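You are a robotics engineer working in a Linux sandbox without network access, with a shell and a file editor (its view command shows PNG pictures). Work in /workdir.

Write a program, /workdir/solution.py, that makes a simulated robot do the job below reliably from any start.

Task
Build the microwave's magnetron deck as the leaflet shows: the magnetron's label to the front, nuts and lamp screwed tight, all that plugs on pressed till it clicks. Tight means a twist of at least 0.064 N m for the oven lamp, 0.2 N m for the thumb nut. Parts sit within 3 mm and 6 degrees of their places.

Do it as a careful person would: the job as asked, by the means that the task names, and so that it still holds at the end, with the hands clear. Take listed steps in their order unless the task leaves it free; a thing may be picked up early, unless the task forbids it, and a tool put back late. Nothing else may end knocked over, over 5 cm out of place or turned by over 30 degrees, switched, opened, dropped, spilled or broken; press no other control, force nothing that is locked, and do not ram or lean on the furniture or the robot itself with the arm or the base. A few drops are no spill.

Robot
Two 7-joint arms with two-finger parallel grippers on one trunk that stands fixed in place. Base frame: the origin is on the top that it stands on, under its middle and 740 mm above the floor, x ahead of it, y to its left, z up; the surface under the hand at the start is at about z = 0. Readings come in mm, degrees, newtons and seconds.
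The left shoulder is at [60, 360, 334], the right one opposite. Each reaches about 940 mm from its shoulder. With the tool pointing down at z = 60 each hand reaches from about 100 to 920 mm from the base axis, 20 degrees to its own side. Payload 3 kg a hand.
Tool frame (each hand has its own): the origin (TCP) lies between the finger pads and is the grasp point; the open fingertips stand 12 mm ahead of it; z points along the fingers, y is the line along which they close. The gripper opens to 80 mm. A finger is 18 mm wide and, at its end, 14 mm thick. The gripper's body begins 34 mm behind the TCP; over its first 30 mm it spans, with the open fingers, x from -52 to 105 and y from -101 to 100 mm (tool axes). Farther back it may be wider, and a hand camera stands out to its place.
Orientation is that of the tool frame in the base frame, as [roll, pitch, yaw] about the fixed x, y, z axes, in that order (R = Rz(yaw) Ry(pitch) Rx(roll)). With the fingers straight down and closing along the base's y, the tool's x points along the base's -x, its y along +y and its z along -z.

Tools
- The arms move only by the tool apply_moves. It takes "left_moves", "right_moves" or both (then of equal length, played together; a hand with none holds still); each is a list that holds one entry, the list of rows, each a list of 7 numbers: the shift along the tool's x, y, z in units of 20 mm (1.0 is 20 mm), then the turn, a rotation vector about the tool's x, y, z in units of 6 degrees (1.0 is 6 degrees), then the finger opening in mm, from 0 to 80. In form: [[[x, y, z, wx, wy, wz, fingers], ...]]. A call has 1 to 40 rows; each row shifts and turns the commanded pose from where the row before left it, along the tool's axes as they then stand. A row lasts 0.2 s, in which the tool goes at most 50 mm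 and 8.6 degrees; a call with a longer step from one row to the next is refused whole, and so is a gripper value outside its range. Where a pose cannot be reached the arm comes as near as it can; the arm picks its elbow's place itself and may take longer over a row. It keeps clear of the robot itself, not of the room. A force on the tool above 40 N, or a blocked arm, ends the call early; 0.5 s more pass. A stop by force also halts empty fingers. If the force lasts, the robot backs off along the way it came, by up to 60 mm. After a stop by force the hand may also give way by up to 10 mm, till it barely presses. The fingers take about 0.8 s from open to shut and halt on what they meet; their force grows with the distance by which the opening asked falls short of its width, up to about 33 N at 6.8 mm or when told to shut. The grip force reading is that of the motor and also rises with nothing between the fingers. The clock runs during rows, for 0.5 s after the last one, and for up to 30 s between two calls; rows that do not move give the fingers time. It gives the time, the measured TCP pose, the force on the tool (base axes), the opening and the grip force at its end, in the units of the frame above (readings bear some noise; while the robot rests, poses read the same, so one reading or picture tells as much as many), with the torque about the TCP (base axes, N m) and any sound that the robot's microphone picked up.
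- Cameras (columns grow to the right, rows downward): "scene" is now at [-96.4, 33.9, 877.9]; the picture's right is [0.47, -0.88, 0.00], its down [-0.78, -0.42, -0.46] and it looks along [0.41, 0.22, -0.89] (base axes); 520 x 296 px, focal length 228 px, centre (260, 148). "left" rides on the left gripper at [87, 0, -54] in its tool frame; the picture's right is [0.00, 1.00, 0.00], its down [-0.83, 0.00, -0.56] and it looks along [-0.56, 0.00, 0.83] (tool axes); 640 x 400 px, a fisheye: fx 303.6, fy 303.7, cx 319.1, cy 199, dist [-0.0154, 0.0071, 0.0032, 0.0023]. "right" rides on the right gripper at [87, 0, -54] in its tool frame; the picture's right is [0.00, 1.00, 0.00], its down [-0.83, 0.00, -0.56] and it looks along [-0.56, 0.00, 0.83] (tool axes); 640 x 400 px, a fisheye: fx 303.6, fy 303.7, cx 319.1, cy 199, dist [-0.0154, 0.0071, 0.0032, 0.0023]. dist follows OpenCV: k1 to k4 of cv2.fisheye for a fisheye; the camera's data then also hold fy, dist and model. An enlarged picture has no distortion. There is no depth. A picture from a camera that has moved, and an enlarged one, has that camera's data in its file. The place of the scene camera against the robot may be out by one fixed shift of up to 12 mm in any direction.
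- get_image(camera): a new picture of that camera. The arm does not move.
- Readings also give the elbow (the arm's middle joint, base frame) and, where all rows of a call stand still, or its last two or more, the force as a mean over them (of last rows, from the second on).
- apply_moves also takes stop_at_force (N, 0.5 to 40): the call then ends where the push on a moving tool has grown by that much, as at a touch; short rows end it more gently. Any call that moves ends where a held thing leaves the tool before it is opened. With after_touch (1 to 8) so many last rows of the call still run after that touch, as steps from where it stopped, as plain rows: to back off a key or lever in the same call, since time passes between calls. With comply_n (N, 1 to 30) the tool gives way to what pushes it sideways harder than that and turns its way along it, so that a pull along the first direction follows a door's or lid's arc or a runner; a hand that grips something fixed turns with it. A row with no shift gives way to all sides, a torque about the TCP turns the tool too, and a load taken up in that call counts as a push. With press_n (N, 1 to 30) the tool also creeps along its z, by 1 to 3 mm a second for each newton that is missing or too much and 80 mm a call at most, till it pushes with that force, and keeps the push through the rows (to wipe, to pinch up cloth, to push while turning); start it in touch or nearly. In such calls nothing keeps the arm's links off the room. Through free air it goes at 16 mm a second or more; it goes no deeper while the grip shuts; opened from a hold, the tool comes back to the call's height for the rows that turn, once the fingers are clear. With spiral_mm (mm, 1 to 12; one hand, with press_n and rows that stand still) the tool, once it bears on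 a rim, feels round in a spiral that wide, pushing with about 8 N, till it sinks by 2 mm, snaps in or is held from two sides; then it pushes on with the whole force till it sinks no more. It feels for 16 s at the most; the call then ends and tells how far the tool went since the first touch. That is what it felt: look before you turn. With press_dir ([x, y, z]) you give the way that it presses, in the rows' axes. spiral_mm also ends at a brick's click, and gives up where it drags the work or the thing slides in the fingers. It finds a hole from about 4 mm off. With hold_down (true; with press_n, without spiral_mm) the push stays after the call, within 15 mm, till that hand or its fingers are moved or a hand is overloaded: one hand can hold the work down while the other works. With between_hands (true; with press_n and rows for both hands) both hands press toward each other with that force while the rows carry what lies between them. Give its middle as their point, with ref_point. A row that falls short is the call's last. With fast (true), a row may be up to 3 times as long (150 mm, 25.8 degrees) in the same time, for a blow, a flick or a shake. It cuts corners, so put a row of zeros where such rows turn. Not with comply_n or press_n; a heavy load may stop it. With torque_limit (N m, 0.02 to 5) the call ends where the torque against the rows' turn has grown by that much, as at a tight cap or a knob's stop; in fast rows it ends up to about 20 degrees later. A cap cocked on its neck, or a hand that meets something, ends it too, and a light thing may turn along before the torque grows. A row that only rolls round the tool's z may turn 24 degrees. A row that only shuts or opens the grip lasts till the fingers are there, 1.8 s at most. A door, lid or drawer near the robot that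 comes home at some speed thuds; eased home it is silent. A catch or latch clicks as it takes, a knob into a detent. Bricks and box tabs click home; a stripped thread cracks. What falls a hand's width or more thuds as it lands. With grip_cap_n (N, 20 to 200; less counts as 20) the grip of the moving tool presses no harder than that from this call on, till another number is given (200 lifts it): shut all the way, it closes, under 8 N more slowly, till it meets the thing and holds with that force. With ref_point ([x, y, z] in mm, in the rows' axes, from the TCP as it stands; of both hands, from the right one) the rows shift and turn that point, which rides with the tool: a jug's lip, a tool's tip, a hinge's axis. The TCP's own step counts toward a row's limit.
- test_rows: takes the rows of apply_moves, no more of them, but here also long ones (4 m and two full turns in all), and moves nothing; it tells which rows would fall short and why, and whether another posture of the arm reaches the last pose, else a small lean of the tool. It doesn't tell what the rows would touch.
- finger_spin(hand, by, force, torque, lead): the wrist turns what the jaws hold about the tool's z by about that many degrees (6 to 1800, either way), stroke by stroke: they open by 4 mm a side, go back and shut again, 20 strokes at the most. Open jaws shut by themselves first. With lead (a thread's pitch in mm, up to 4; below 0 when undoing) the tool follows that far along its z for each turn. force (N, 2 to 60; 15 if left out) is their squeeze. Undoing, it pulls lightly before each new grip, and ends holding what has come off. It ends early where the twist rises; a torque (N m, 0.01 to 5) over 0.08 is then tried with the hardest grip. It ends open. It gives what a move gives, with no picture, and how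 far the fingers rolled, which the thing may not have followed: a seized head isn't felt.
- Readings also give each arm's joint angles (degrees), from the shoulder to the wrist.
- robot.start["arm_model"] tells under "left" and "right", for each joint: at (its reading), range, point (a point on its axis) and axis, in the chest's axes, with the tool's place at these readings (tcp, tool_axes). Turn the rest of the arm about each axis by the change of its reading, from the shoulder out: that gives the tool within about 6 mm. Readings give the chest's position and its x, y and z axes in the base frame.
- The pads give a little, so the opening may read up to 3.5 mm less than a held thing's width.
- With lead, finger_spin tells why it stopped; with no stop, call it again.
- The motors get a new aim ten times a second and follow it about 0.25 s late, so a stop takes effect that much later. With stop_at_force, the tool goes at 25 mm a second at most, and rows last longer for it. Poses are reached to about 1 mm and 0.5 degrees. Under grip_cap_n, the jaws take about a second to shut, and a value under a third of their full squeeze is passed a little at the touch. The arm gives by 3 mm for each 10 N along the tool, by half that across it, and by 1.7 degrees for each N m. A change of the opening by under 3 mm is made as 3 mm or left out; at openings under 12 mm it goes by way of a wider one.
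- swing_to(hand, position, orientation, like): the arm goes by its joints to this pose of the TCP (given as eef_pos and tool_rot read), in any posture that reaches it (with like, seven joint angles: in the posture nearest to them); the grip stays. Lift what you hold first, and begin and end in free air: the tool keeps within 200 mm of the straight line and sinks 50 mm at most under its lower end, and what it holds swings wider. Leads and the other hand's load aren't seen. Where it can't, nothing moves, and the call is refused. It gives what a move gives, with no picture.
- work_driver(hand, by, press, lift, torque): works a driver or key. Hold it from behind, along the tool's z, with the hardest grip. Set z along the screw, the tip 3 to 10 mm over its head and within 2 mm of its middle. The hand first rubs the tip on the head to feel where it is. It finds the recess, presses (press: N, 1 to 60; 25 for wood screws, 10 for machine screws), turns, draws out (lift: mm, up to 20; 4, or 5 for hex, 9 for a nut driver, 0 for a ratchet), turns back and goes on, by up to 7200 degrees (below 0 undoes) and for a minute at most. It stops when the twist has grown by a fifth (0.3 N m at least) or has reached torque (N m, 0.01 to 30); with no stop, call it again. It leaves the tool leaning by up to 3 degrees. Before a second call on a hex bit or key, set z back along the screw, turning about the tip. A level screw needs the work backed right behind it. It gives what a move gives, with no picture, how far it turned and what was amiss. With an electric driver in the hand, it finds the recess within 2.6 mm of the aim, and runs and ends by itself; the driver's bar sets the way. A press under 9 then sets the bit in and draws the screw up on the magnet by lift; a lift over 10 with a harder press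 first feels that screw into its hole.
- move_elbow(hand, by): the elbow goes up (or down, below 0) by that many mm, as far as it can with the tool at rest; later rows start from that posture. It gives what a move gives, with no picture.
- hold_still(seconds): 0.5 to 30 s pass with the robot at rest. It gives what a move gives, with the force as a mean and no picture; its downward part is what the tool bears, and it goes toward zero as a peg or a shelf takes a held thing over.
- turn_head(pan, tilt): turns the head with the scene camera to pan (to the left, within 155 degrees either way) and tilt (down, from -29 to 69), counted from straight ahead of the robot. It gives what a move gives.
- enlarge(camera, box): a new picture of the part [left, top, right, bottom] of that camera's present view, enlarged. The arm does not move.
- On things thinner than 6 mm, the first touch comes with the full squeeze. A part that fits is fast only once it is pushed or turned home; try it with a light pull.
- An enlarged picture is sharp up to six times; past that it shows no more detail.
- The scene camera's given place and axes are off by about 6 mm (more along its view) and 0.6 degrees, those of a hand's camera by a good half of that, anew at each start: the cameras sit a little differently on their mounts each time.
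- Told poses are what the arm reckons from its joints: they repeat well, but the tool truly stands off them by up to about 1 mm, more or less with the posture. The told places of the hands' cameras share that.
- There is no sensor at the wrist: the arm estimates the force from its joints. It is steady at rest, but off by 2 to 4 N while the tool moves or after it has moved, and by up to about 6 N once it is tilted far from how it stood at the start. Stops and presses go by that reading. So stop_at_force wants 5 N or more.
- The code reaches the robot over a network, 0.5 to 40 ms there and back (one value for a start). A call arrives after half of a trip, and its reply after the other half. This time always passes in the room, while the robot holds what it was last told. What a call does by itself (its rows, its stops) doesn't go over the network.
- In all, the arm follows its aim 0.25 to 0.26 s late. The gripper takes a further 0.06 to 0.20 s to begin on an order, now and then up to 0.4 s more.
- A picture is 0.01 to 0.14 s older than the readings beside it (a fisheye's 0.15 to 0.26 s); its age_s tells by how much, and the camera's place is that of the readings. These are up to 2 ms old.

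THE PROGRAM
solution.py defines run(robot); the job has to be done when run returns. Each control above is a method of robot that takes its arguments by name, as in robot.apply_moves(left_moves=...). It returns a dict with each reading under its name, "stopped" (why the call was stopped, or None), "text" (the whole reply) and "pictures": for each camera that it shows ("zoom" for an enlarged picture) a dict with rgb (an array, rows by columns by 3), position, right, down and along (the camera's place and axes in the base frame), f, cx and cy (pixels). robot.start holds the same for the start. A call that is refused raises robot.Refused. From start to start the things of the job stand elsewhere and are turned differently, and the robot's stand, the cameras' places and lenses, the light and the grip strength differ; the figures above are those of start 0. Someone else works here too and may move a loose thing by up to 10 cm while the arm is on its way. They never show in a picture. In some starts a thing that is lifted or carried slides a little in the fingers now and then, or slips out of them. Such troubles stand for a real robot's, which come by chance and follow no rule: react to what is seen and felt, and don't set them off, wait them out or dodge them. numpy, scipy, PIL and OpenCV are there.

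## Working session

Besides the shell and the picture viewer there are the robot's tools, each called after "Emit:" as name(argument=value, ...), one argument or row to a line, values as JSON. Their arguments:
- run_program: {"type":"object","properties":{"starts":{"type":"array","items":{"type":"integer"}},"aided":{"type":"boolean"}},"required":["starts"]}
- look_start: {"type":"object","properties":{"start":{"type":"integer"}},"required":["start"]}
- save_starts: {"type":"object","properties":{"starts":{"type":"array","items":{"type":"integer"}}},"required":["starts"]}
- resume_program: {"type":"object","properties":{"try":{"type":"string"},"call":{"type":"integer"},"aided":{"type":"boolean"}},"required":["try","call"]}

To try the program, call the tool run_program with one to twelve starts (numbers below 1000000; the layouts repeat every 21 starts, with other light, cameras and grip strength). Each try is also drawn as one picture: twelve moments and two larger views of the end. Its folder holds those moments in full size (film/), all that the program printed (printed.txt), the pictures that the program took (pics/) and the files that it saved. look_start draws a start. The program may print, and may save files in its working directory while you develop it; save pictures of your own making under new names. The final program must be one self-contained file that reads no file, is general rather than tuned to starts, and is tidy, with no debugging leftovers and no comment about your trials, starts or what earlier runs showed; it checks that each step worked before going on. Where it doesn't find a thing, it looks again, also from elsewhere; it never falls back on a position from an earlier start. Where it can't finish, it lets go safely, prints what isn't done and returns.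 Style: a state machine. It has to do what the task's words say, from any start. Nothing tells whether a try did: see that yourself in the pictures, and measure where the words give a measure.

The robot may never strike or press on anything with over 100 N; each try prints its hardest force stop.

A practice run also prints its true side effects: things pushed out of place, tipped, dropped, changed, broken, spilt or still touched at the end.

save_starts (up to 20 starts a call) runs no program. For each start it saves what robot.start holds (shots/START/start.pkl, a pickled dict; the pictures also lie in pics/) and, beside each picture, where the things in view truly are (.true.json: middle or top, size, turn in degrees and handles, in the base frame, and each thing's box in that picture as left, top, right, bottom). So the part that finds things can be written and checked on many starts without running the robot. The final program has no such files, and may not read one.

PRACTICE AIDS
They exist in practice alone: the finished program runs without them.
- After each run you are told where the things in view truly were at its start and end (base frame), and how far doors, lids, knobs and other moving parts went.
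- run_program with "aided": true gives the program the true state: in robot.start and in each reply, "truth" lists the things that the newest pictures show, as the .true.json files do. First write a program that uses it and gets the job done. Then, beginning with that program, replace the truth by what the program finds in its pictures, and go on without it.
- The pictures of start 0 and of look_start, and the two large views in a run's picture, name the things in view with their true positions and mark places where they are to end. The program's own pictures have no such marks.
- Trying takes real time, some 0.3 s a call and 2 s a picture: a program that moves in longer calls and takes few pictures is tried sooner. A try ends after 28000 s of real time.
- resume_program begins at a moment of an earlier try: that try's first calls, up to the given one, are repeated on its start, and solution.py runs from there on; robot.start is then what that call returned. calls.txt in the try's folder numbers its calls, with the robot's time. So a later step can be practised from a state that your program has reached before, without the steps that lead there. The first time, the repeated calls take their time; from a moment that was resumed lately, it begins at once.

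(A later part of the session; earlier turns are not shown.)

```bash
cd /workdir/dev; wc src/*.py; cat src/a_geom.py
```

```text
  256  1318 11401 src/a_geom.py
  183  1420 10606 src/b_shapes.py
  209  1185 10436 src/c_fit.py
  226  1440 12140 src/c_search.py
  246  1752 14053 src/d_arm.py
  184   931  8699 src/e_body.py
 1304  8046 67335 total
import itertools
from dataclasses import dataclass, field
from functools import cache, cached_property, lru_cache, reduce

import cv2
import numpy as np
from scipy.sparse.csgraph import dijkstra
from scipy.spatial import ConvexHull
from scipy.spatial.transform import Rotation

# ---------------------------------------------------------------------------
# Rigid motions (4 x 4 matrices; mm and degrees)
# ---------------------------------------------------------------------------

X, Y, Z = np.eye(3)


def unit(v):
    v = np.asarray(v, float)
    return v / np.maximum(np.linalg.norm(v, axis=-1, keepdims=True), 1e-12)


def frame(position=(0, 0, 0), axes=None):
    pose = np.eye(4)
    pose[:3, 3] = position
    if axes is not None:
        pose[:3, :3] = axes
    return pose


def shift(x=0.0, y=0.0, z=0.0):
    return frame((x, y, z))


def turn(axis, degrees=1.0):
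    return frame(axes=cv2.Rodrigues(np.radians(np.asarray(axis, float) * degrees))[0])


def inv(pose):
    return frame(-pose[:3, 3] @ pose[:3, :3], pose[:3, :3].T)


def move(pose, points):
    return np.asarray(points, float) @ pose[:3, :3].T + pose[:3, 3]


def rotvec(pose):
    return Rotation.from_matrix(pose[:3, :3]).as_rotvec(degrees=True)


def angle(a, b):
    return float(np.degrees(np.arccos(np.clip(np.dot(unit(a), unit(b)), -1, 1))))


def gap(a, b):
    """Distance and angle between two poses."""
    cosine = (np.sum(a[:3, :3] * b[:3, :3]) - 1) / 2
    return float(np.linalg.norm(a[:3, 3] - b[:3, 3])), float(np.degrees(np.arccos(np.clip(cosine, -1, 1))))


def blend(a, b, share):
    return frame(a[:3, 3] + (b[:3, 3] - a[:3, 3]) * share, a[:3, :3]) @ turn(rotvec(inv(a) @ b), share)


def align(a, b):
    """The smallest turn that takes direction a to direction b."""
    axis = np.cross(a, b)
    if np.linalg.norm(axis) < 1e-9:
        axis = np.cross(a, X if abs(unit(a)[0]) < 0.9 else Y)
    return turn(unit(axis), angle(a, b))


# ---------------------------------------------------------------------------
# Shapes: every thing is a set of convex solids
# ---------------------------------------------------------------------------

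class Solid:
    """The hull of `points`, grown by `rounding`. `weight` says how far its edges count in a picture."""

    def __init__(self, points, colour=None, rounding=0.0, weight=1.0, coarse=None):
        self.points = np.asarray(points, float)
        self.colour, self.rounding, self.weight = colour, rounding, weight
        self.corners = self.points if coarse is None else coarse
        planes = ConvexHull(self.corners).equations
        self.planes = planes[np.unique(planes.round(4), axis=0, return_index=True)[1]] - [0, 0, 0, rounding]
        self.centre = (self.points.min(0) + self.points.max(0)) / 2
        self.radius = np.linalg.norm(self.points - self.centre, axis=1).max() + 2 * rounding

    def distance(self, points):
        return (points @ self.planes[:, :3].T + self.planes[:, 3]).max(-1)

    def blocks(self, eye, points, slack):
        """Which sight lines from `eye` to `points` cut more than `slack` into this solid."""
        normals = self.planes[:, :3]
        start = normals @ eye + self.planes[:, 3] + slack
        rate = (points - eye) @ normals.T
        cut = -start / np.where(np.abs(rate) < 1e-9, 1e-9, rate)
        entry = np.where(rate <= -1e-9, cut, 0).max(1)
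        return entry < np.minimum(np.where(rate > -1e-9, cut, 1).min(1), 1)


def span(size):
    return (-size / 2, size / 2) if np.isscalar(size) else size


def box(x, y, z, colour=None, rounding=0.0, weight=1.0, at=(0, 0)):
    """Each side is a centred length or a (from, to) pair."""
    sides = [(span(s)[0] + rounding, span(s)[1] - rounding) for s in (x, y, z)]
    return Solid(np.array(list(itertools.product(*sides))) + [*at, 0], colour, rounding, weight)


def lathe(profile, colour=None, at=(0, 0), weight=1.0, stretch=(0, 0), scale=(1, 1), pose=np.eye(4)):
    """A convex profile of (radius, z) turned about z; `stretch` pulls the quarters apart into a rounded oblong."""
    def points(count):
        around = (np.arange(count) + 0.5) * 2 * np.pi / count
        ring = np.column_stack([np.cos(around), np.sin(around)])
        grow = 1 / np.cos(np.pi / count) ** 0.7
        return move(pose, np.vstack([np.column_stack([ring * r * grow * scale + np.sign(ring) * stretch + at,
                                                      np.full(count, z)]) for r, z in profile]))
    return Solid(points(40), colour, 0.0, weight, points(12))


def cylinder(radius, z, colour=None, **more):
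    return lathe([(radius, span(z)[0]), (radius, span(z)[1])], colour, **more)


def hole(radius, z, facing=1, colour=None, **more):
    """The rim of a hole, or a round mark, in the face at height z."""
    return cylinder(radius, (z - 0.8 * facing, z + 0.03 * facing), colour, **more)


def patch(x, y, z, facing=1, colour=None, **more):
    """The rim of an oblong opening, or a label, in the face at height z."""
    return box(x, y, (z - 0.8 * facing, z + 0.03 * facing), colour, **more)


def hull_edges(points):
    """The edges of the points' hull: both ends, and the normals of the two faces that meet there."""
    hull = ConvexHull(points)
    normals = hull.equations[:, :3]
    return [(*points[np.delete(corners, k)], normals[face], normals[other])
            for face, (corners, others) in enumerate(zip(hull.simplices, hull.neighbors))
            for k, other in enumerate(others) if other > face and normals[face] @ normals[other] < 0.99999]


class Shape:
    """Solids with sample points along their edges and over their faces. `blocks` are rough boxes around them."""

    def __init__(self, solids, spacing=1.5, blocks=None):
        self.solids = solids
        corners = np.vstack([s.corners + sign * s.rounding for s in solids for sign in (-1, 1)])
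        self.low, self.high = corners.min(0), corners.max(0)
        self.centre = (self.low + self.high) / 2
        self.radius = np.linalg.norm(corners - self.centre, axis=1).max()
        self.corners = corners[ConvexHull(corners).vertices]
        self.centres = np.array([s.centre for s in solids])
        self.radii = np.array([s.radius for s in solids])
        self.spacing = spacing
        self.blocks = blocks or [(frame(self.centre), self.high - self.centre)]

    def distance(self, points, within=np.inf):
        """Signed distance of the points from the shape (a lower bound), cut off at `within`."""
        result = np.full(len(points), float(within))
        for solid in self.solids:
            near = ((points - solid.centre) ** 2).sum(1) < (solid.radius + within) ** 2
            if near.any():
                result[near] = np.minimum(result[near], solid.distance(points[near]))
        return result

    def lowest(self, pose):
        return min(move(pose, solid.points)[:, 2].min() - solid.rounding for solid in self.solids)

    def hides(self, eye, points, slack=0.25, owner=None):
        """Which of the points can't be seen from `eye` for this shape."""
        hidden = np.zeros(len(points), bool)
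        rays = unit(points - eye)
        offsets = self.centres - eye
        near = (offsets ** 2).sum(1) - np.maximum(rays @ offsets.T, 0) ** 2 < (self.radii - min(slack, 0)) ** 2
        for index in np.flatnonzero(near.any(0)):
            test = near[:, index] & ~hidden
            if owner is not None:
                test &= owner != index
            if test.any():
                hidden[test] = self.solids[index].blocks(eye, points[test], slack)
        return hidden

    @cached_property
    def edges(self):
        """Samples along the edges: place, direction, the two faces' normals, rounding, weight, crease, solid."""
        rows = []
        for index, solid in enumerate(self.solids):
            if not solid.weight:
                continue
            for a, b, first, second in hull_edges(solid.points):
                length = np.linalg.norm(b - a)
                count = max(1, round(length / self.spacing))
                weight = solid.weight * min(1.0, length / self.spacing)
                crease = (first @ second < 0.5) / (1 + 3 * solid.rounding)
                rest = [*((b - a) / length), *first, *second, solid.rounding, weight, crease, index]
                rows += [[*(a + (b - a) * (k + 0.5) / count), *rest] for k in range(count)]
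        return np.array(rows)

    @cached_property
    def wires(self):
        """Points along the edges of the coarse solids, for clearances."""
        return np.vstack([np.linspace(a, b, 2 + int(np.linalg.norm(b - a) / max(3.0, self.spacing)))
                          + unit(first + second) * solid.rounding
                          for solid in self.solids for a, b, first, second in hull_edges(solid.corners)])

    @cached_property
    def outline(self):
        """A few points spread over the shape's edges."""
        picked = [self.wires[np.argmax(np.linalg.norm(self.wires - self.centre, axis=1))]]
        apart = np.full(len(self.wires), np.inf)
        while apart.max() > max(10.0, self.radius / 4):
            apart = np.minimum(apart, np.linalg.norm(self.wires - picked[-1], axis=1))
            picked.append(self.wires[np.argmax(apart)])
        return np.array(picked)

    @cached_property
    def faces(self):
        """Points on the outer surface: positions, normals, and the index of the solid of each."""
        random = np.random.default_rng(0)
        cell = (1.6 * self.spacing) ** 2
        rows = []
        for index, solid in enumerate(self.solids):
            hull = ConvexHull(solid.points)
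            triangles = solid.points[hull.simplices]
            areas = np.linalg.norm(np.cross(*(triangles[:, 1:] - triangles[:, :1]).swapaxes(0, 1)), axis=1) / 2
            picked = np.searchsorted(np.cumsum(areas), np.arange(0.5, areas.sum() / cell) * cell)
            normals = hull.equations[picked, :3]
            points = np.einsum('nk,nkj->nj', random.dirichlet([1, 1, 1], len(picked)), triangles[picked])
            rows.append(np.column_stack([points + normals * solid.rounding, normals, np.full(len(picked), index)]))
        rows = np.vstack(rows)
        probes = rows[:, :3] + rows[:, 3:6] * 0.01
        buried = np.any([(s.distance(probes) < 0) & (rows[:, 6] != i) for i, s in enumerate(self.solids)], axis=0)
        rows = random.permutation(rows[~buried])
        return rows[:, :3], rows[:, 3:6], rows[:, 6].astype(int)

    def contour(self, eye):
        """Edge samples in sight from `eye`: points, tangents and weights."""
        edges = self.edges
        sight = eye - edges[:, :3]
        first, second = (edges[:, 6:9] * sight).sum(1) > 0, (edges[:, 9:12] * sight).sum(1) > 0
        rows = np.flatnonzero((first != second) | (first & (edges[:, 14] > 0)))
        edges, sight, outline = edges[rows], sight[rows], (first != second)[rows]
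        outward = unit(edges[:, 6:9] + edges[:, 9:12])
        side = np.cross(edges[:, 3:6], unit(sight))
        side_on = np.linalg.norm(side, axis=1)
        side = unit(side) * np.sign((side * outward).sum(1))[:, None]
        points = edges[:, :3] + np.where(outline[:, None], side, outward) * edges[:, 12:13]
        weights = edges[:, 13] * np.where(outline, 1.0, 0.7 * edges[:, 14]) * side_on
        keep = (side_on > 0.15) & ~self.hides(eye, points, owner=edges[:, 15])
        return points[keep], edges[keep, 3:6], weights[keep]
```

```bash
cd /workdir/dev; cat src/b_shapes.py
```

```text
# ---------------------------------------------------------------------------
# The things of the job
# ---------------------------------------------------------------------------

BOTH = (-1, 1)
ROUND = 24


@dataclass(eq=False)
class Kind:
    """What is known of one kind of thing, in its own frame (z up as it is fitted).

    key: the colour by which it is spotted.  key_area: the smallest patch of that colour worth a look, in square mm.
    fold: how many equal turns about `axis` leave it the same.  flips: it may also go in upside down.
    downs: the directions that may point at the table when it lies loose.
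    grips: (middle between the pads, closing axis, width, cost) of each way to hold it.
    flat: it stands level on the table, and other things may lie on it.
    """
    name: str
    shape: Shape
    key: str = None
    key_area: float = 0.0
    fold: int = 1
    flips: bool = False
    downs: tuple = (-Z,)
    grips: tuple = ()
    axis: np.ndarray = field(default_factory=lambda: Z)
    flat: bool = False

    def __post_init__(self):
        turns = [turn(self.axis, 360 * k / self.fold) for k in range(self.fold)]
        if self.flips:
            turns += [spin @ frame(self.shape.centre) @ turn(Y, 180) @ frame(-self.shape.centre) for spin in turns]
        self.turns = np.array(turns)
        self.slack = ((8, 8, 0.1), (0.05, 0.05, 5)) if self.grips == () else (6, (10, 10, 12))

    def resting(self, down):
        """Its pose on a level surface through the origin, with its middle over the origin."""
        pose = align(down, -Z)
        middle = move(pose, self.shape.centre)
        return shift(-middle[0], -middle[1], -self.shape.lowest(pose)) @ pose

    def period(self, down):
        """The turn about the vertical after which it rests the same."""
        return 360 / sum(angle(spin[:3, :3] @ down, down) < 1 for spin in self.turns)

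    def nearest(self, pose, to):
        """Of the poses in which it looks the same as in `pose`, the one turned least from `to`."""
        alike = pose @ self.turns
        pose = alike[np.argmax((alike[:, :3, :3] * to[:3, :3]).sum((1, 2)))]
        if self.fold == ROUND:
            pose = pose @ turn(self.axis, rotvec(inv(pose) @ to) @ self.axis)
        return pose

    def misfit(self, a, b):
        """How far its middle, and by how many degrees it, differs between two poses."""
        centre = frame(self.shape.centre)
        return gap(self.nearest(a, b) @ centre, b @ centre)

    def same(self, a, b, mm, degrees):
        distance, turned = self.misfit(a, b)
        return distance < mm and turned < degrees


def deck_solids():
    solids = [box(429.5, 199.5, (9, 12), 'metal', 0.8), box(420, 190, (0, 9), weight=0),
              box(79.4, 181, (12, 36), 'metal', 0.8, at=(-110, 0)),
              cylinder(12.5, (36, 39.2), 'metal', at=(-110, 0)), hole(10, 39.2, at=(-110, 0)),
              cylinder(16, (12, 16), 'white', at=(-190, -50)), cylinder(12.9, (16, 32.1), 'white', at=(-190, -50)),
              hole(8.25, 32.1, at=(-190, -50)), patch(69.8, 21.7, 12, 1, 'brass', at=(-18.2, -83.2)),
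              box(57.7, 39.6, (12, 33.8), 'black', 0.3, at=(165, 60)), patch(52.2, 34, 33.8, at=(165, 60)),
              box(35.9, 35.9, (12, 23.9), 'black', 0.3, at=(165, -5)),
              box(49.7, 25.7, (12, 15.9), 'black', 0.3, at=(165, -66))]
    for side in BOTH:
        solids += [cylinder(8.1, (36, 40.5), 'metal', at=(-110, 75 * side)),
                   cylinder(3, (40.5, 58.6), 'metal', at=(-110, 75 * side)),
                   cylinder(3, (12, 27), 'metal', at=(-18, 45 * side)),
                   cylinder(3, (12, 44), 'metal', at=(65, 68 * side)),
                   patch(4, 9.2, 23.9, at=(165 + 7 * side, -5))]
        solids += [box(5.8, y, (15.9, 25.3), 'brass', at=(165 + 14.5 * side, -66)) for y in ((-8.3, -5.6), (5.6, 8.3))]
    return solids


def magnetron_solids():
    solids = [box(47.7, 179, (0, 2.6), 'metal'), box(85.6, 73.8, (2.6, 53), 'metal'),
              box((-42.8, 4.9), 56, (53, 83.7), 'metal', 1.5), cylinder(3.85, (53, 58.6), 'brass', at=(30, 0)),
              patch(41.8, 49.6, 83.7, 1, 'black', at=(-19, 0)), cylinder(8, (-22, 0), weight=0)]
    for side in BOTH:
        solids += [hole(3.95, 2.6, at=(0, 75 * side)),
                   hole(1, 83.75, 1, 'orange', at=(-19 + 9.9 * side, 0), scale=(6.9, 19))]
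    return solids


def motor_solids():
    solids = [box(31.7, 163.6, (0, 3.8), 'metal', 0.3), box(53.6, (-29.9, 12), (3.8, 33.5), 'iron'),
              cylinder(8.55, (33.5, 39.8), 'metal'), lathe([(3, 39.8), (3, 52.8), (2, 53.8)], 'metal'),
              box(37.8, (12, 29.3), (4.7, 32.4), 'orange', 4, weight=0.5)]
    for side in BOTH:
        solids += [hole(4, 3.8, at=(0, 68 * side)), box(8, (12, 29.9), (4, 33.8), 'white', 0.8, at=(23 * side, 0))]
    return solids


def duct_solids():
    solids = [box(43.8, 69.4, (83.2, 85.7), 'teal', 0.3), box(32, 16.1, (85.7, 99.7), 'teal', 1.8)]
    for side in BOTH:
        solids += [box(43.8, 2.5, (0, 83.2), 'teal', 0.3, at=(0, 33.45 * side)),
                   cylinder(8.55, (0, 7.9), 'teal', at=(0, 45 * side)), hole(3.5, 7.9, at=(0, 45 * side))]
    return solids


DECK = Kind('deck', Shape(deck_solids(), 3), 'brass', 600, flat=True)
GROMMET = Kind('grommet', Shape([cylinder(9.48, (0, 12), 'black'), hole(3.5, 12, weight=0.5),
                                 hole(3.5, 0, -1, weight=0.5)], 1),
               'black', 90, ROUND, True, (-Z, X), [((0, 0, 6), Y, 19, 0)])
GASKET = Kind('gasket', Shape([cylinder(20.85, (0, 4), 'brass'), hole(13.8, 4), hole(13.8, 0, -1)]),
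              'brass', 150, ROUND, True, (-Z,), [((0, 0, 2), Y, 41.5, 0)])
MAGNETRON = Kind('magnetron', Shape(magnetron_solids(), 3), 'orange', 100, 1, False, (-Z, X, -X),
                 [((-19, 0, 68), X, 48, 0), ((-4, 0, 44), Y, 74, 2), ((-10, 0, 68), Y, 56, 3)])
MOTOR = Kind('motor', Shape(motor_solids(), 2.5), 'orange', 100, 1, False, (-Z, X, -X), [((0, -2, 22), X, 54, 0)])
NUT = Kind('nut', Shape([cylinder(12.52, (5, 14.95), 'brass'), cylinder(8, (0, 5), 'brass'), hole(3.25, 14.95),
                         hole(3.25, 0, -1)], 1),
           'brass', 120, ROUND, False, (-Z, Z, X), [((0, 0, 10), Y, 25.5, 0)])
LID = Kind('lid', Shape([box(55.8, 63.8, (0, 10.9), 'black', 0.6), box(16.2, 39.7, (10.9, 22.9), 'black', 1.8)], 2),
           'black', 900, 2, False, (-Z, Z), [((0, 0, 17.5), X, 16, 0), ((0, 0, 17.5), Y, 40, 0.5), ((0, 0, 6), X, 56, 2)])
CUTOUT = Kind('cutout', Shape([cylinder(9.5, (0, 7.1), 'metal'), cylinder(9.5, (7.1, 22), 'orange'),
                               cylinder(2.8, (22, 25), 'black'), hole(5.3, 0, -1)], 1),
              'orange', 60, ROUND, False, (X, -Z), [((0, 0, 14), Y, 19, 0)])
DUCT = Kind('duct', Shape(duct_solids(), 2.5), 'teal', 700, 2, False, (-Z, X),
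            [((0, 0, 93), Y, 16, 0), ((0, 0, 93), X, 32, 0.5), ((0, 0, 72), Y, 69.5, 3)])
WHEEL = Kind('wheel', Shape([cylinder(28, (0, 2), 'white'), cylinder(28, (26, 28), 'white'), hole(22.4, 28),
                             cylinder(27, (2, 26), 'white', weight=0.3)], 2),
             'white', 300, ROUND, False, (-Z, Z, X), [((0, 0, 20), Y, 55, 0)])
CAPACITOR = Kind('capacitor', Shape([cylinder(8, (0, 79.4), 'mirror', stretch=(16.4, 7.7)),
                                     cylinder(7.2, (79.3, 79.5), 'white', stretch=(16.4, 7.7), weight=0),
                                     box(27.8, 11.9, (79.4, 89.4), 'black', 1.2),
                                     *[box(24, 0.8, (28, 58), 'white', at=(0, 15.4 * side)) for side in BOTH]], 2),
                 'black', 90, 2, False, (-Z, Y, X), [((0, 0, 66), Y, 32, 0), ((0, 0, 66), X, 50, 0.5)])
RELAY = Kind('relay', Shape([box(29.8, 27.6, (0, 31.9), 'brass', 1.2),
                             *[box(1.2, 5.8, (-8, 0), 'brass', at=(7 * side, 0)) for side in BOTH]]),
             'brass', 300, 2, False, (Y, X, Z), [((0, 0, 19), X, 30, 0), ((0, 0, 19), Y, 28, 0)])
FUSE = Kind('fuse', Shape([cylinder(5, z, colour, pose=turn(Y, 90)) for z, colour in
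                           (((-18.65, -10.5), 'metal'), ((-10.5, 10.5), 'white'), ((10.5, 18.65), 'metal'))], 1),
            'white', 80, ROUND, True, (-Z,), [((0, 0, 0), Y, 10, 0)], X)
BOOT = Kind('boot', Shape([box(35.9, 20, (0, 9), 'red', 0.3), box(35.8, 19.8, (7, 18.7), 'red', 2)]),
            'red', 150, 2, False, (-Z, Y, Z, X), [((0, 0, 11), Y, 20, 0), ((0, 0, 11), X, 36, 0.5)])
LAMP = Kind('lamp', Shape([lathe([(4, 0), (6.8, 3.5), (6.8, 18)], 'brass'),
                           lathe([(6.8, 18), (12.45, 25.8), (12.45, 44.5), (4, 54)], 'white')]),
            'white', 150, ROUND, False, (X, (1, 0, -0.24), -Z), [((0, 0, 37), Y, 25, 0)])

TRAYS = (
    Kind('lamp tray', Shape([box(269, 69.2, (0, 8), 'blue', 1), cylinder(11.8, (8, 22), 'blue', at=(-100, 0)),
                             cylinder(11.8, (8, 21.5), 'blue', at=(100, 0))], 3), 'blue', 1500, flat=True),
    Kind('fuse tray', Shape([box(280.5, 69.2, (0, 8), 'blue', 1),
                             *[box(4, 28, (8, 18), 'blue', 0.5, at=(-110 + 12 * side, 0)) for side in BOTH],
                             *[box(6, 17.6, (8, 20.8), 'blue', 0.5, at=(-45 + 14.6 * side, 0)) for side in BOTH]], 3),
         'blue', 1500, flat=True),
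    Kind('nut tray', Shape([box(180, 100, (0, 8), 'blue', 1),
                            *[cylinder(2, (8, 13.5), 'blue', at=(x, 28 * side), weight=0)
                              for x in (-60, 0, 60) for side in BOTH]], 3), 'blue', 1500, 2, flat=True),
    Kind('magnetron stand', Shape([box(76, 116, (0, 8), 'blue', 1), box(70, 84, (8, 34), 'blue', weight=0)], 3),
         'blue', 200, 2, flat=True))
LEAFLET = Kind('leaflet', Shape(
    [Solid([(x, y, z) for x in (-210, 210) for y, z in ((0, 0), (0, 4), (150, 264), (205, 0))], 'white')], 6,
    [(turn(X, -30) @ shift(0, 90, 150), np.array([212, 94, 156]))]), 'white', 20000)
WALL = Kind('wall', Shape([box(3000, (0, 200), (0, 1500))], 200))
MAST = Kind('mast', Shape(
    [cylinder(47, (0, 55)), cylinder(34, (55, 90)), box((-115, 77), 56, (84, 105)),
     Solid([(x - 0.17 * z, y, z) for x in (-8, 32) for y in (-18, 18) for z in (105, 800)])], 6,
    [(shift(0, 0, 42), np.array([47, 47, 42])), (shift(-19, 0, 95), np.array([96, 28, 11])),
     (turn(Y, -9.6) @ shift(12, 0, 460), np.array([22, 20, 355])), (shift(-130, 0, 880), np.array([110, 100, 90]))]))
UNKNOWN = Kind('what is not yet seen', Shape([box((100, 900), 2400, (0, 130))], 200))


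@dataclass(eq=False)
class Thing:
    kind: Kind
    pose: np.ndarray

    @property
    def middle(self):
        return move(self.pose, self.kind.shape.centre)
```

```bash
cd /workdir/dev; cat src/c_fit.py src/c_search.py
```

```text
# ---------------------------------------------------------------------------
# Pictures, and fitting shapes to their edges
# ---------------------------------------------------------------------------

def in_sight(eye, points, things, balls=np.zeros((0, 4))):
    """Which of the points can be seen from the eye past the things and balls."""
    rays, lengths = unit(points - eye), np.linalg.norm(points - eye, axis=1)[:, None]

    def near(centres, radii):
        offsets = centres - eye
        along = rays @ offsets.T
        nearest = np.clip(along, 0, lengths)
        return (offsets ** 2).sum(1) + nearest * (nearest - 2 * along) < radii ** 2

    seen = ~near(balls[:, :3], balls[:, 3]).any(1)
    if things:
        close = near(np.array([t.middle for t in things]), np.array([t.kind.shape.radius for t in things]))
        for thing, test in zip(things, close.T):
            test = test & seen
            if test.any():
                back = inv(thing.pose)
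                seen[test] = ~thing.kind.shape.hides(move(back, eye), move(back, points[test]), slack=-0.3)
    return seen


@lru_cache(maxsize=24)
def smoothed(view, level):
    image = view.rgb.astype(np.float32)
    if level:
        image = cv2.resize(image, None, fx=0.5 ** level, fy=0.5 ** level, interpolation=cv2.INTER_AREA)
    return cv2.GaussianBlur(image, (0, 0), 0.7 if level else 0.9)


class View:
    """An enlarged (pinhole) picture. `pose` is the camera's; `cover` and `balls` are what of the robot blocks it."""

    def __init__(self, picture, hand):
        self.hand = hand
        axes = np.column_stack([picture['right'], picture['down'], picture['along']])
        self.told = frame(picture['position'], Rotation.from_matrix(axes).as_matrix())
        self.rgb = np.ascontiguousarray(picture['rgb'])
        self.f = float(picture['f'])
        self.middle = np.array([picture['cx'], picture['cy']], float) - 0.5
        self.size = np.array(self.rgb.shape[1::-1])
        self.cover, self.balls = [], np.zeros((0, 4))

    @property
    def pose(self):
        return self.told @ self.hand.correction

    def pixels(self, points):
        """Points in the camera's frame to pixels."""
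        return points[..., :2] / np.maximum(points[..., 2:], 1.0) * self.f + self.middle

    def project(self, points):
        return self.pixels(move(inv(self.pose), points))

    def inside(self, pixels, border=2):
        return ((pixels > border) & (pixels < self.size - 1 - border)).all(-1)

    def cast(self, pixels, height):
        """Where the rays of these pixels meet the level plane at `height`."""
        flat = (np.asarray(pixels, float) - self.middle) / self.f
        rays = np.concatenate([flat, np.ones(flat.shape[:-1] + (1,))], -1) @ self.pose[:3, :3].T
        return self.pose[:3, 3] + rays * ((height - self.pose[2, 3]) / np.minimum(rays[..., 2], -1e-3))[..., None]

    def clear(self, points, others=()):
        """Which points in the base frame lie in the picture with nothing in front of them."""
        seen = self.inside(self.project(points))
        if seen.any():
            seen[seen] = in_sight(self.pose[:3, 3], points[seen], (*self.cover, *others), self.balls)
        return seen

    def edge_offsets(self, pixels, normals, reach):
        """Up to three colour edges along each normal: their offsets in pixels, and their strengths."""
        level = int(np.clip(np.ceil(np.log2(reach / 9)), 0, 3))
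        zoom = 2 ** level
        steps = np.arange(-np.ceil(reach / zoom) - 2, np.ceil(reach / zoom) + 3)
        line = (pixels[:, None] + 0.5) / zoom - 0.5 + steps[:, None] * normals[:, None]
        along = normals[:, None, ::-1] * [1.5, -1.5]
        profile = sum(cv2.remap(smoothed(self, level), (line + k * along).astype(np.float32), None, cv2.INTER_LINEAR,
                                borderMode=cv2.BORDER_REPLICATE) for k in (-1, 0, 1)) / 3
        slope = np.linalg.norm(profile[:, 2:] - profile[:, :-2], axis=2) / 2
        before, here, after = slope[:, :-2], slope[:, 1:-1], slope[:, 2:]
        strength = np.where((here >= before) & (here > after) & (here > 2.0), here, 0)
        place = steps[2:-2] + (before - after) / np.minimum(2 * (before - 2 * here + after), -1e-6)
        best = np.argsort(-strength, axis=1)[:, :3]
        strength = np.take_along_axis(strength, best, 1)
        return np.where(strength > 0, np.take_along_axis(place, best, 1) * zoom, 0), strength


class Play:
    """An unknown small motion: none, give or take so many mm along and degrees about each axis."""

    def __init__(self, mm, degrees):
        self.spread = np.r_[np.broadcast_to(mm, 3), np.broadcast_to(degrees, 3)].astype(float)
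        self.pose = np.eye(4)

    def offset(self):
        return np.r_[self.pose[:3, 3], np.degrees(cv2.Rodrigues(self.pose[:3, :3])[0][:, 0])]

    def change(self, step):
        self.pose = frame(self.pose[:3, 3] + step[:3], turn(step[3:])[:3, :3] @ self.pose[:3, :3])


def product(path):
    return reduce(np.matmul, [getattr(link, 'pose', link) for link in path])


class Sighting:
    """One shape in one picture. `path` is the poses and plays that lead from the camera to the shape."""

    def __init__(self, view, shape, path, others=(), own=False):
        self.view, self.shape, self.path, self.others, self.own = view, shape, path, others, own

    def search(self, reach):
        """Samples the shape's visible edges, and finds the picture's edges within `reach` mm of them."""
        view, relative = self.view, product(self.path)
        points, tangents, weights = self.shape.contour(inv(relative)[:3, 3])
        local = move(relative, points)
        seen = view.inside(view.pixels(local)) if self.own else view.clear(move(view.pose, local), self.others)
        self.share = weights[seen].sum() / max(weights.sum(), 1e-9)
        self.points, self.weights = points[seen], weights[seen]
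        self.pixels = view.pixels(local[seen])
        ahead = view.pixels(move(relative, self.points + 0.1 * tangents[seen]))
        self.normals = unit(ahead - self.pixels)[:, ::-1] * [1, -1]
        self.reach = max(2.5, reach * view.f / max(move(relative, self.shape.centre)[2], 50))
        self.offsets = self.strength = np.zeros((0, 3))
        if seen.any():
            self.offsets, self.strength = view.edge_offsets(self.pixels, self.normals, self.reach)

    def equations(self):
        """Misses in pixels, their weights, and how they change with each play."""
        relative, levers = np.eye(4), {}
        for link in self.path:
            if isinstance(link, Play):
                levers[link] = relative @ frame(link.pose[:3, 3])
            relative = relative @ getattr(link, 'pose', link)
        points = move(relative, self.points)
        misses = self.offsets - ((self.view.pixels(points) - self.pixels) * self.normals).sum(1)[:, None]
        merit = np.sqrt(self.strength) / (1 + (misses / (0.35 * self.reach)) ** 2)
        rows, best = np.arange(len(points)), merit.argmax(1)
        misses, strength = misses[rows, best], self.strength[rows, best]
        self.agree = np.maximum(0, 1 - (misses / self.reach) ** 2) ** 2 / (1 + (misses / (0.3 * self.reach)) ** 2)
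        self.agree *= strength / (strength + 4)
        pull = np.column_stack([self.normals, -(self.normals * points[:, :2]).sum(1) / points[:, 2]])
        pull *= self.view.f / points[:, 2:]
        changes = {play: np.hstack([pull @ lever[:3, :3], np.radians(np.cross(points - lever[:3, 3], pull)) @ lever[:3, :3]])
                   for play, lever in levers.items()}
        return misses, self.agree * self.weights, changes


def adjust(sightings, reaches):
    """Sets the plays so that the shapes lie on the pictures' edges; returns the share of their edges that do."""
    plays = list({link: None for sighting in sightings for link in sighting.path if isinstance(link, Play)})
    columns = {play: np.arange(6) + 6 * index for index, play in enumerate(plays)}
    stiffness = np.concatenate([play.spread for play in plays]) ** -2
    for reach in reaches:
        for sighting in sightings:
            sighting.search(reach)
        for _ in range(4):
            matrix, vector = np.diag(stiffness), -stiffness * np.concatenate([play.offset() for play in plays])
            for sighting in sightings:
                misses, weights, changes = sighting.equations()
                used = np.concatenate([columns[play] for play in changes])
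                change = np.hstack(list(changes.values()))
                weights = weights / (0.5 * sighting.reach) ** 2
                matrix[np.ix_(used, used)] += change.T @ (change * weights[:, None])
                vector[used] += change.T @ (misses * weights)
            for play, step in zip(plays, np.linalg.solve(matrix, vector).reshape(-1, 6)):
                play.change(step)
    return agreement(sightings)


def agreement(sightings):
    return float(sum(s.agree @ s.weights for s in sightings) / max(sum(s.weights.sum() for s in sightings), 1e-9))


def loosened(thing, mm, degrees):
    """The path to a thing that may be off by so much along and about the base's axes."""
    return [frame(thing.middle), Play(mm, degrees), frame(-thing.middle) @ thing.pose]


def camera_path(view):
    return [Play(0.25, 0.03), inv(view.pose)]


def refine(thing, views, others, reaches, mm=(6, 6, 3), degrees=(8, 8, 15)):
    """The thing laid on its edges in the views, and the share of its edges that fit."""
    path = loosened(thing, mm, degrees)
    agreed = adjust([Sighting(view, thing.kind.shape, camera_path(view) + path, others) for view in views], reaches)
    return Thing(thing.kind, product(path)), agreed


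def calibrate(views, deck, others, reaches):
    """Finds how the cameras truly sit on their hands, from the deck and the fingers; returns the deck."""
    mounts = {view.hand: Play(4, 0.5) for view in views}
    path = loosened(deck, (8, 8, 0.2), (0.05, 0.05, 3))
    sightings = []
    for view in views:
        mount, fingers = mounts[view.hand], view.cover[0]
        sightings += [Sighting(view, deck.kind.shape, [mount] + camera_path(view) + path, others),
                      Sighting(view, fingers.kind.shape, [mount, inv(view.pose) @ fingers.pose], own=True)]
    agreed = adjust(sightings, reaches)
    for hand, mount in mounts.items():
        hand.correction = hand.correction @ inv(mount.pose)
    return Thing(deck.kind, product(path)), agreed


# ---------------------------------------------------------------------------
# Finding things by colour and shape
# ---------------------------------------------------------------------------

COLOURS = ('black', 'iron', 'metal', 'white', 'brass', 'orange', 'red', 'teal', 'blue', 'mat')
ALIKE = {'black': ('black', 'iron'), 'white': ('white', 'metal')}
DIRECTIONS = [Z] + [move(turn(Z, azimuth + 15 * (row % 2)) @ turn(Y, slant), Z)
                    for row, slant in enumerate((16, 30, 44, 58)) for azimuth in range(0, 360, 60 if row == 0 else 30)]


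def ramp(values, zero, one):
    return np.clip((values - zero) / (one - zero), 0, 1)


def mat_colour(rgb):
    """The colour of the green mat in a picture, or None if little of it shows."""
    pixels = rgb[::6, ::6].reshape(-1, 3) + 4.0
    red, blue = np.log(pixels[:, [0, 2]] / pixels[:, 1:2]).T
    green = (-0.5 < red) & (red < -0.1) & (-0.4 < blue) & (blue < -0.02) & (pixels[:, 1] > 60)
    return np.median(pixels[green], axis=0) if green.mean() > 0.15 else None


@lru_cache(maxsize=20)
def colour_maps(view):
    """For each colour, how well each pixel shows it (0 to 255), judged against the mat."""
    logs = np.log((cv2.GaussianBlur(view.rgb, (0, 0), 0.8) + np.float32(4)) / view.hand.mat.astype(np.float32))
    red, blue, light = logs[..., 0] - logs[..., 1], logs[..., 2] - logs[..., 1], logs.max(-1)
    grey = ramp(red, 0.06, 0.14) * ramp(red, 0.42, 0.32) * ramp(blue, -0.15, -0.05) * ramp(blue, 0.32, 0.22)
    plain = ramp(red, -0.3, -0.15) * ramp(red, 0.5, 0.35) * ramp(blue, -0.35, -0.2) * ramp(blue, 0.42, 0.28)
    maps = (np.maximum(grey * ramp(light, -0.15, -0.45), plain * ramp(light, -0.9, -1.3)),
            grey * ramp(light, -1.1, -0.7), grey * ramp(light, -0.6, -0.2), grey * ramp(light, -0.35, 0.1),
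            ramp(blue, -0.15, -0.35) * ramp(red, 0.72, 0.6), ramp(red, 0.5, 0.65) * ramp(blue, -0.15, -0.3),
            ramp(red, 0.7, 0.95) * ramp(blue, -0.35, -0.2), ramp(red, -0.15, -0.3) * ramp(blue, 0.33, 0.22),
            ramp(blue, 0.28, 0.42), ramp(np.hypot(red, blue), 0.14, 0.07))
    return (np.array(maps) * 255).astype(np.uint8)


def fill(mask, view, points):
    local = move(inv(view.pose), points)
    if local[:, 2].max() > 10:
        pixels = np.clip(view.pixels(local[local[:, 2] > 10]), -5000, 5000)
        cv2.fillConvexPoly(mask, cv2.convexHull(pixels.round().astype(np.int32)), 1)


@lru_cache(maxsize=20)
def robot_mask(view):
    mask = np.zeros(view.rgb.shape[:2], np.uint8)
    for thing in view.cover:
        for solid in thing.kind.shape.solids:
            fill(mask, view, move(thing.pose, solid.corners))
    for *centre, radius in view.balls:
        fill(mask, view, centre + radius * np.vstack([DIRECTIONS[-24:], -np.array(DIRECTIONS[-24:]), X, -X, Y, -Y])
             @ align(unit(centre - view.pose[:3, 3]), Z)[:3, :3] * 1.12)
    return mask


def taken(view, known, key):
    """The pixels that can't show a new thing of the key colour: the robot, and what is known to be there."""
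    mask = robot_mask(view).copy()
    for thing in known:
        for solid in thing.kind.shape.solids:
            if not thing.kind.flat or solid.colour in ALIKE.get(key, (key,)):
                fill(mask, view, move(thing.pose, solid.corners + np.sign(solid.corners - solid.centre) * solid.rounding))
    return cv2.dilate(mask, np.ones((3, 3), np.uint8))


@cache
def template(kind, rest):
    """Points of a resting thing as seen from above, and a ring around it: places, colours and weights."""
    shape, pose = kind.shape, kind.resting(kind.downs[rest])
    points, normals, solids = (part[:2500] for part in shape.faces)
    shown = np.zeros(len(points))
    for direction in np.array(DIRECTIONS[:19:2]) @ pose[:3, :3]:
        shown += np.maximum(normals @ direction, 0) * ~shape.hides(direction * 2000, points, slack=0.02, owner=solids)
    named = np.array([solid.colour or '' for solid in shape.solids])[solids]
    rows = []
    for index, colour in enumerate(COLOURS):
        own = np.flatnonzero((named == colour) & (shown > 0.5))
        if len(own):
            area = shown[own].sum()
            own = own[:60]
            rows.append(np.column_stack([move(pose, points[own]), np.full(len(own), index),
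                                         shown[own] / shown[own].sum() * area ** 0.5]))
    rows = np.vstack(rows)
    rows[:, 4] *= 0.75 / rows[:, 4].sum()
    corners = move(pose, shape.corners)
    height = corners[:, 2].max()
    hull = corners[ConvexHull(corners[:, :2]).vertices, :2]
    hull = np.vstack([hull, hull[:1]])
    way = np.r_[0, np.cumsum(np.linalg.norm(np.diff(hull, axis=0), axis=1))]
    ring = np.column_stack([np.interp(np.linspace(0, way[-1], 40, endpoint=False), way, side) for side in hull.T])
    outward = unit(np.roll(ring, -1, 0) - np.roll(ring, 1, 0))[:, ::-1] * [1, -1]
    ring = np.column_stack([ring + outward * (4 + 0.15 * min(height, 60)), np.tile([min(height, 60) / 2, len(COLOURS), 0.25 / 40], (40, 1))])
    rows = np.vstack([rows, ring])
    return rows[:, :3], rows[:, 3].astype(int), rows[:, 4]


class Evidence:
    """What one picture has to say about a thing of one kind, leaving out what is known already."""

    def __init__(self, view, kind, known):
        self.view, self.kind = view, kind
        self.maps = colour_maps(view)
        self.free = 1 - taken(view, known, kind.key)
        self.free[[0, -1]] = self.free[:, [0, -1]] = 0

    def seeds(self):
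        """Middles of the patches of the kind's key colour that are of a likely size."""
        patches = ((self.maps[COLOURS.index(self.kind.key)] > 128) & self.free).astype(np.uint8)
        _, _, sizes, middles = cv2.connectedComponentsWithStats(cv2.morphologyEx(patches, cv2.MORPH_OPEN, np.ones((2, 2))))
        places = self.view.cast(middles[1:], self.kind.shape.centre[2])
        areas = sizes[1:, cv2.CC_STAT_AREA] * (np.linalg.norm(places - self.view.pose[:3, 3], axis=1) / self.view.f) ** 2
        return middles[1:][areas > self.kind.key_area]

    def read(self, local, colours):
        """How well points in the camera's frame show their colours, and whether they are in sight."""
        pixels = np.clip(self.view.pixels(local) + 0.5, 0, self.view.size - 1).astype(np.int32)
        flat = pixels[..., 1] * self.view.size[0] + pixels[..., 0]
        around = colours == len(COLOURS)
        match = self.maps.ravel()[flat + np.where(around, COLOURS.index(self.kind.key), colours) * self.free.size]
        return np.where(around, 255 - match, match) / np.float32(255), self.free.ravel()[flat]

    def scores(self, rest, yaws, places):
        """Summed match, and summed weight in sight, of the resting thing for each yaw at each place."""
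        points, colours, weights = template(self.kind, rest)
        back = inv(self.view.pose)
        turned = (points @ about_z(np.radians(yaws)).swapaxes(1, 2) @ back[:3, :3].T).astype(np.float32)
        match, free = self.read(turned[:, None] + move(back, places).astype(np.float32)[:, None], colours)
        return (match * free) @ weights, free @ weights


def pooled(evidence, rest, yaws, places):
    match, weight = np.sum([e.scores(rest, yaws, places) for e in evidence], axis=0)
    return match / (weight + 0.2)


def grid(count, step):
    steps = np.arange(-count, count + 1) * step
    return np.array(list(itertools.product(steps, steps, [0.0])))


def guesses(kind, evidence, allowed, yaws=None):
    """Resting poses that fit the colours: (score, thing), best first."""
    radius, found, tried = kind.shape.radius, [], []
    for first in evidence:
        eye = first.view.pose[:3, 3]
        for seed, rest in itertools.product(first.seeds(), range(len(kind.downs))):
            points, colours, weights = template(kind, rest)
            keyed = colours == COLOURS.index(kind.key)
            if not keyed.any():
                continue
            mark = np.average(points[keyed], axis=0, weights=weights[keyed])
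            spot = first.view.cast(seed, mark[2] + 4)
            if not allowed(spot) or any(r == rest and np.linalg.norm(spot - p) < radius / 5 for r, p in tried):
                continue
            tried.append((rest, spot))
            period = kind.period(kind.downs[rest])
            turns = np.arange(0, period, 12.0) if yaws is None else yaws
            places = spot - Z * mark[2] + grid(6, (radius / 2 + np.linalg.norm(mark[:2])) / 6)
            table = pooled([first], rest, turns, places)
            best = table.max(1)
            peaks = np.flatnonzero((best >= np.roll(best, 1)) & (best >= np.roll(best, -1)) & (best > max(0.4, 0.8 * best.max())))
            for peak in peaks[np.argsort(-best[peaks])][:4]:
                place, yaw = places[table[peak].argmax()], turns[peak]
                seeing = [e for e in evidence if e.view.inside(e.view.project(place))] or [first]
                ray = (place + Z * mark[2] - eye) / (place[2] + mark[2] - eye[2])
                trials = place + np.arange(-4, 37, 4)[:, None] * ray
                place = trials[(pooled(seeing, rest, [yaw], trials)[0] - trials[:, 2] / 2000).argmax()]
                for step in (radius / 14, radius / 40):
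                    near, trials = yaw + np.arange(-1, 2) * 70 * step / radius, place + grid(2, step)
                    fine = pooled(seeing, rest, near, trials)
                    row, column = np.unravel_index(fine.argmax(), fine.shape)
                    yaw, place = near[row], trials[column]
                found.append((fine.max(), Thing(kind, frame(place) @ turn(Z, yaw) @ kind.resting(kind.downs[rest]))))
    return sorted(found, key=lambda entry: -entry[0])


def colour_fit(thing, evidence):
    """How well the thing's visible faces show their colours."""
    shape = thing.kind.shape
    points, normals, solids = (part[:500] for part in shape.faces)
    colours = np.array([COLOURS.index(s.colour) if s.colour in COLOURS else -1 for s in shape.solids])[solids]
    total = weight = 0.0
    for each in evidence:
        relative = inv(each.view.pose) @ thing.pose
        eye = inv(relative)[:3, 3]
        facing = np.maximum((unit(eye - points) * normals).sum(1), 0) * (colours >= 0)
        facing *= ~shape.hides(eye, points, slack=0.02, owner=solids)
        match, free = each.read(move(relative, points), np.maximum(colours, 0))
        total, weight = total + facing @ (match * free), weight + facing @ free
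    return total / max(weight, 1e-9)


def best_views(thing, views, others, count=3):
    points = move(thing.pose, thing.kind.shape.outline)
    worth = [view.clear(points, others).mean() * view.f / np.linalg.norm(thing.middle - view.pose[:3, 3]) for view in views]
    return [views[k] for k in np.argsort(worth)[::-1][:count] if worth[k] > 0.2 * max(worth)]


def overlap(a, b):
    points = move(inv(a.pose) @ b.pose, b.kind.shape.faces[0][:200])
    return (a.kind.shape.distance(points, 5) < 1).mean() > 0.15


def detect(kind, views, known, allowed, count=1, yaws=None, tries=6):
    """Up to `count` things of this kind that the views show, besides the known things: (quality, thing) each."""
    evidence = [Evidence(view, kind, known) for view in views]
    fitted, starts = [], []
    ranked = guesses(kind, evidence, allowed, yaws)
    for score, guess in ranked:
        if len(starts) >= tries + 2 * count or score < 0.7 * ranked[0][0]:
            break
        if any(kind.same(guess.pose, other.pose, kind.shape.radius / 4, 20) for other in starts):
            continue
        starts.append(guess)
        seeing = best_views(guess, views, known)
        reach = np.clip(kind.shape.radius / 6, 3.5, 9)
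        thing, agreed = refine(guess, seeing, known, (reach, reach * 0.7, 2.5, 2, 1.5), *kind.slack)
        fitted.append((agreed * colour_fit(thing, [e for e in evidence if e.view in seeing]) ** 0.5, thing))
    chosen = []
    for quality, thing in sorted(fitted, key=lambda entry: -entry[0]):
        if len(chosen) < count and not any(overlap(other, thing) for other in known + [t for _, t in chosen] if other.kind.grips or other.kind is kind):
            chosen.append((quality, thing))
    return chosen
```

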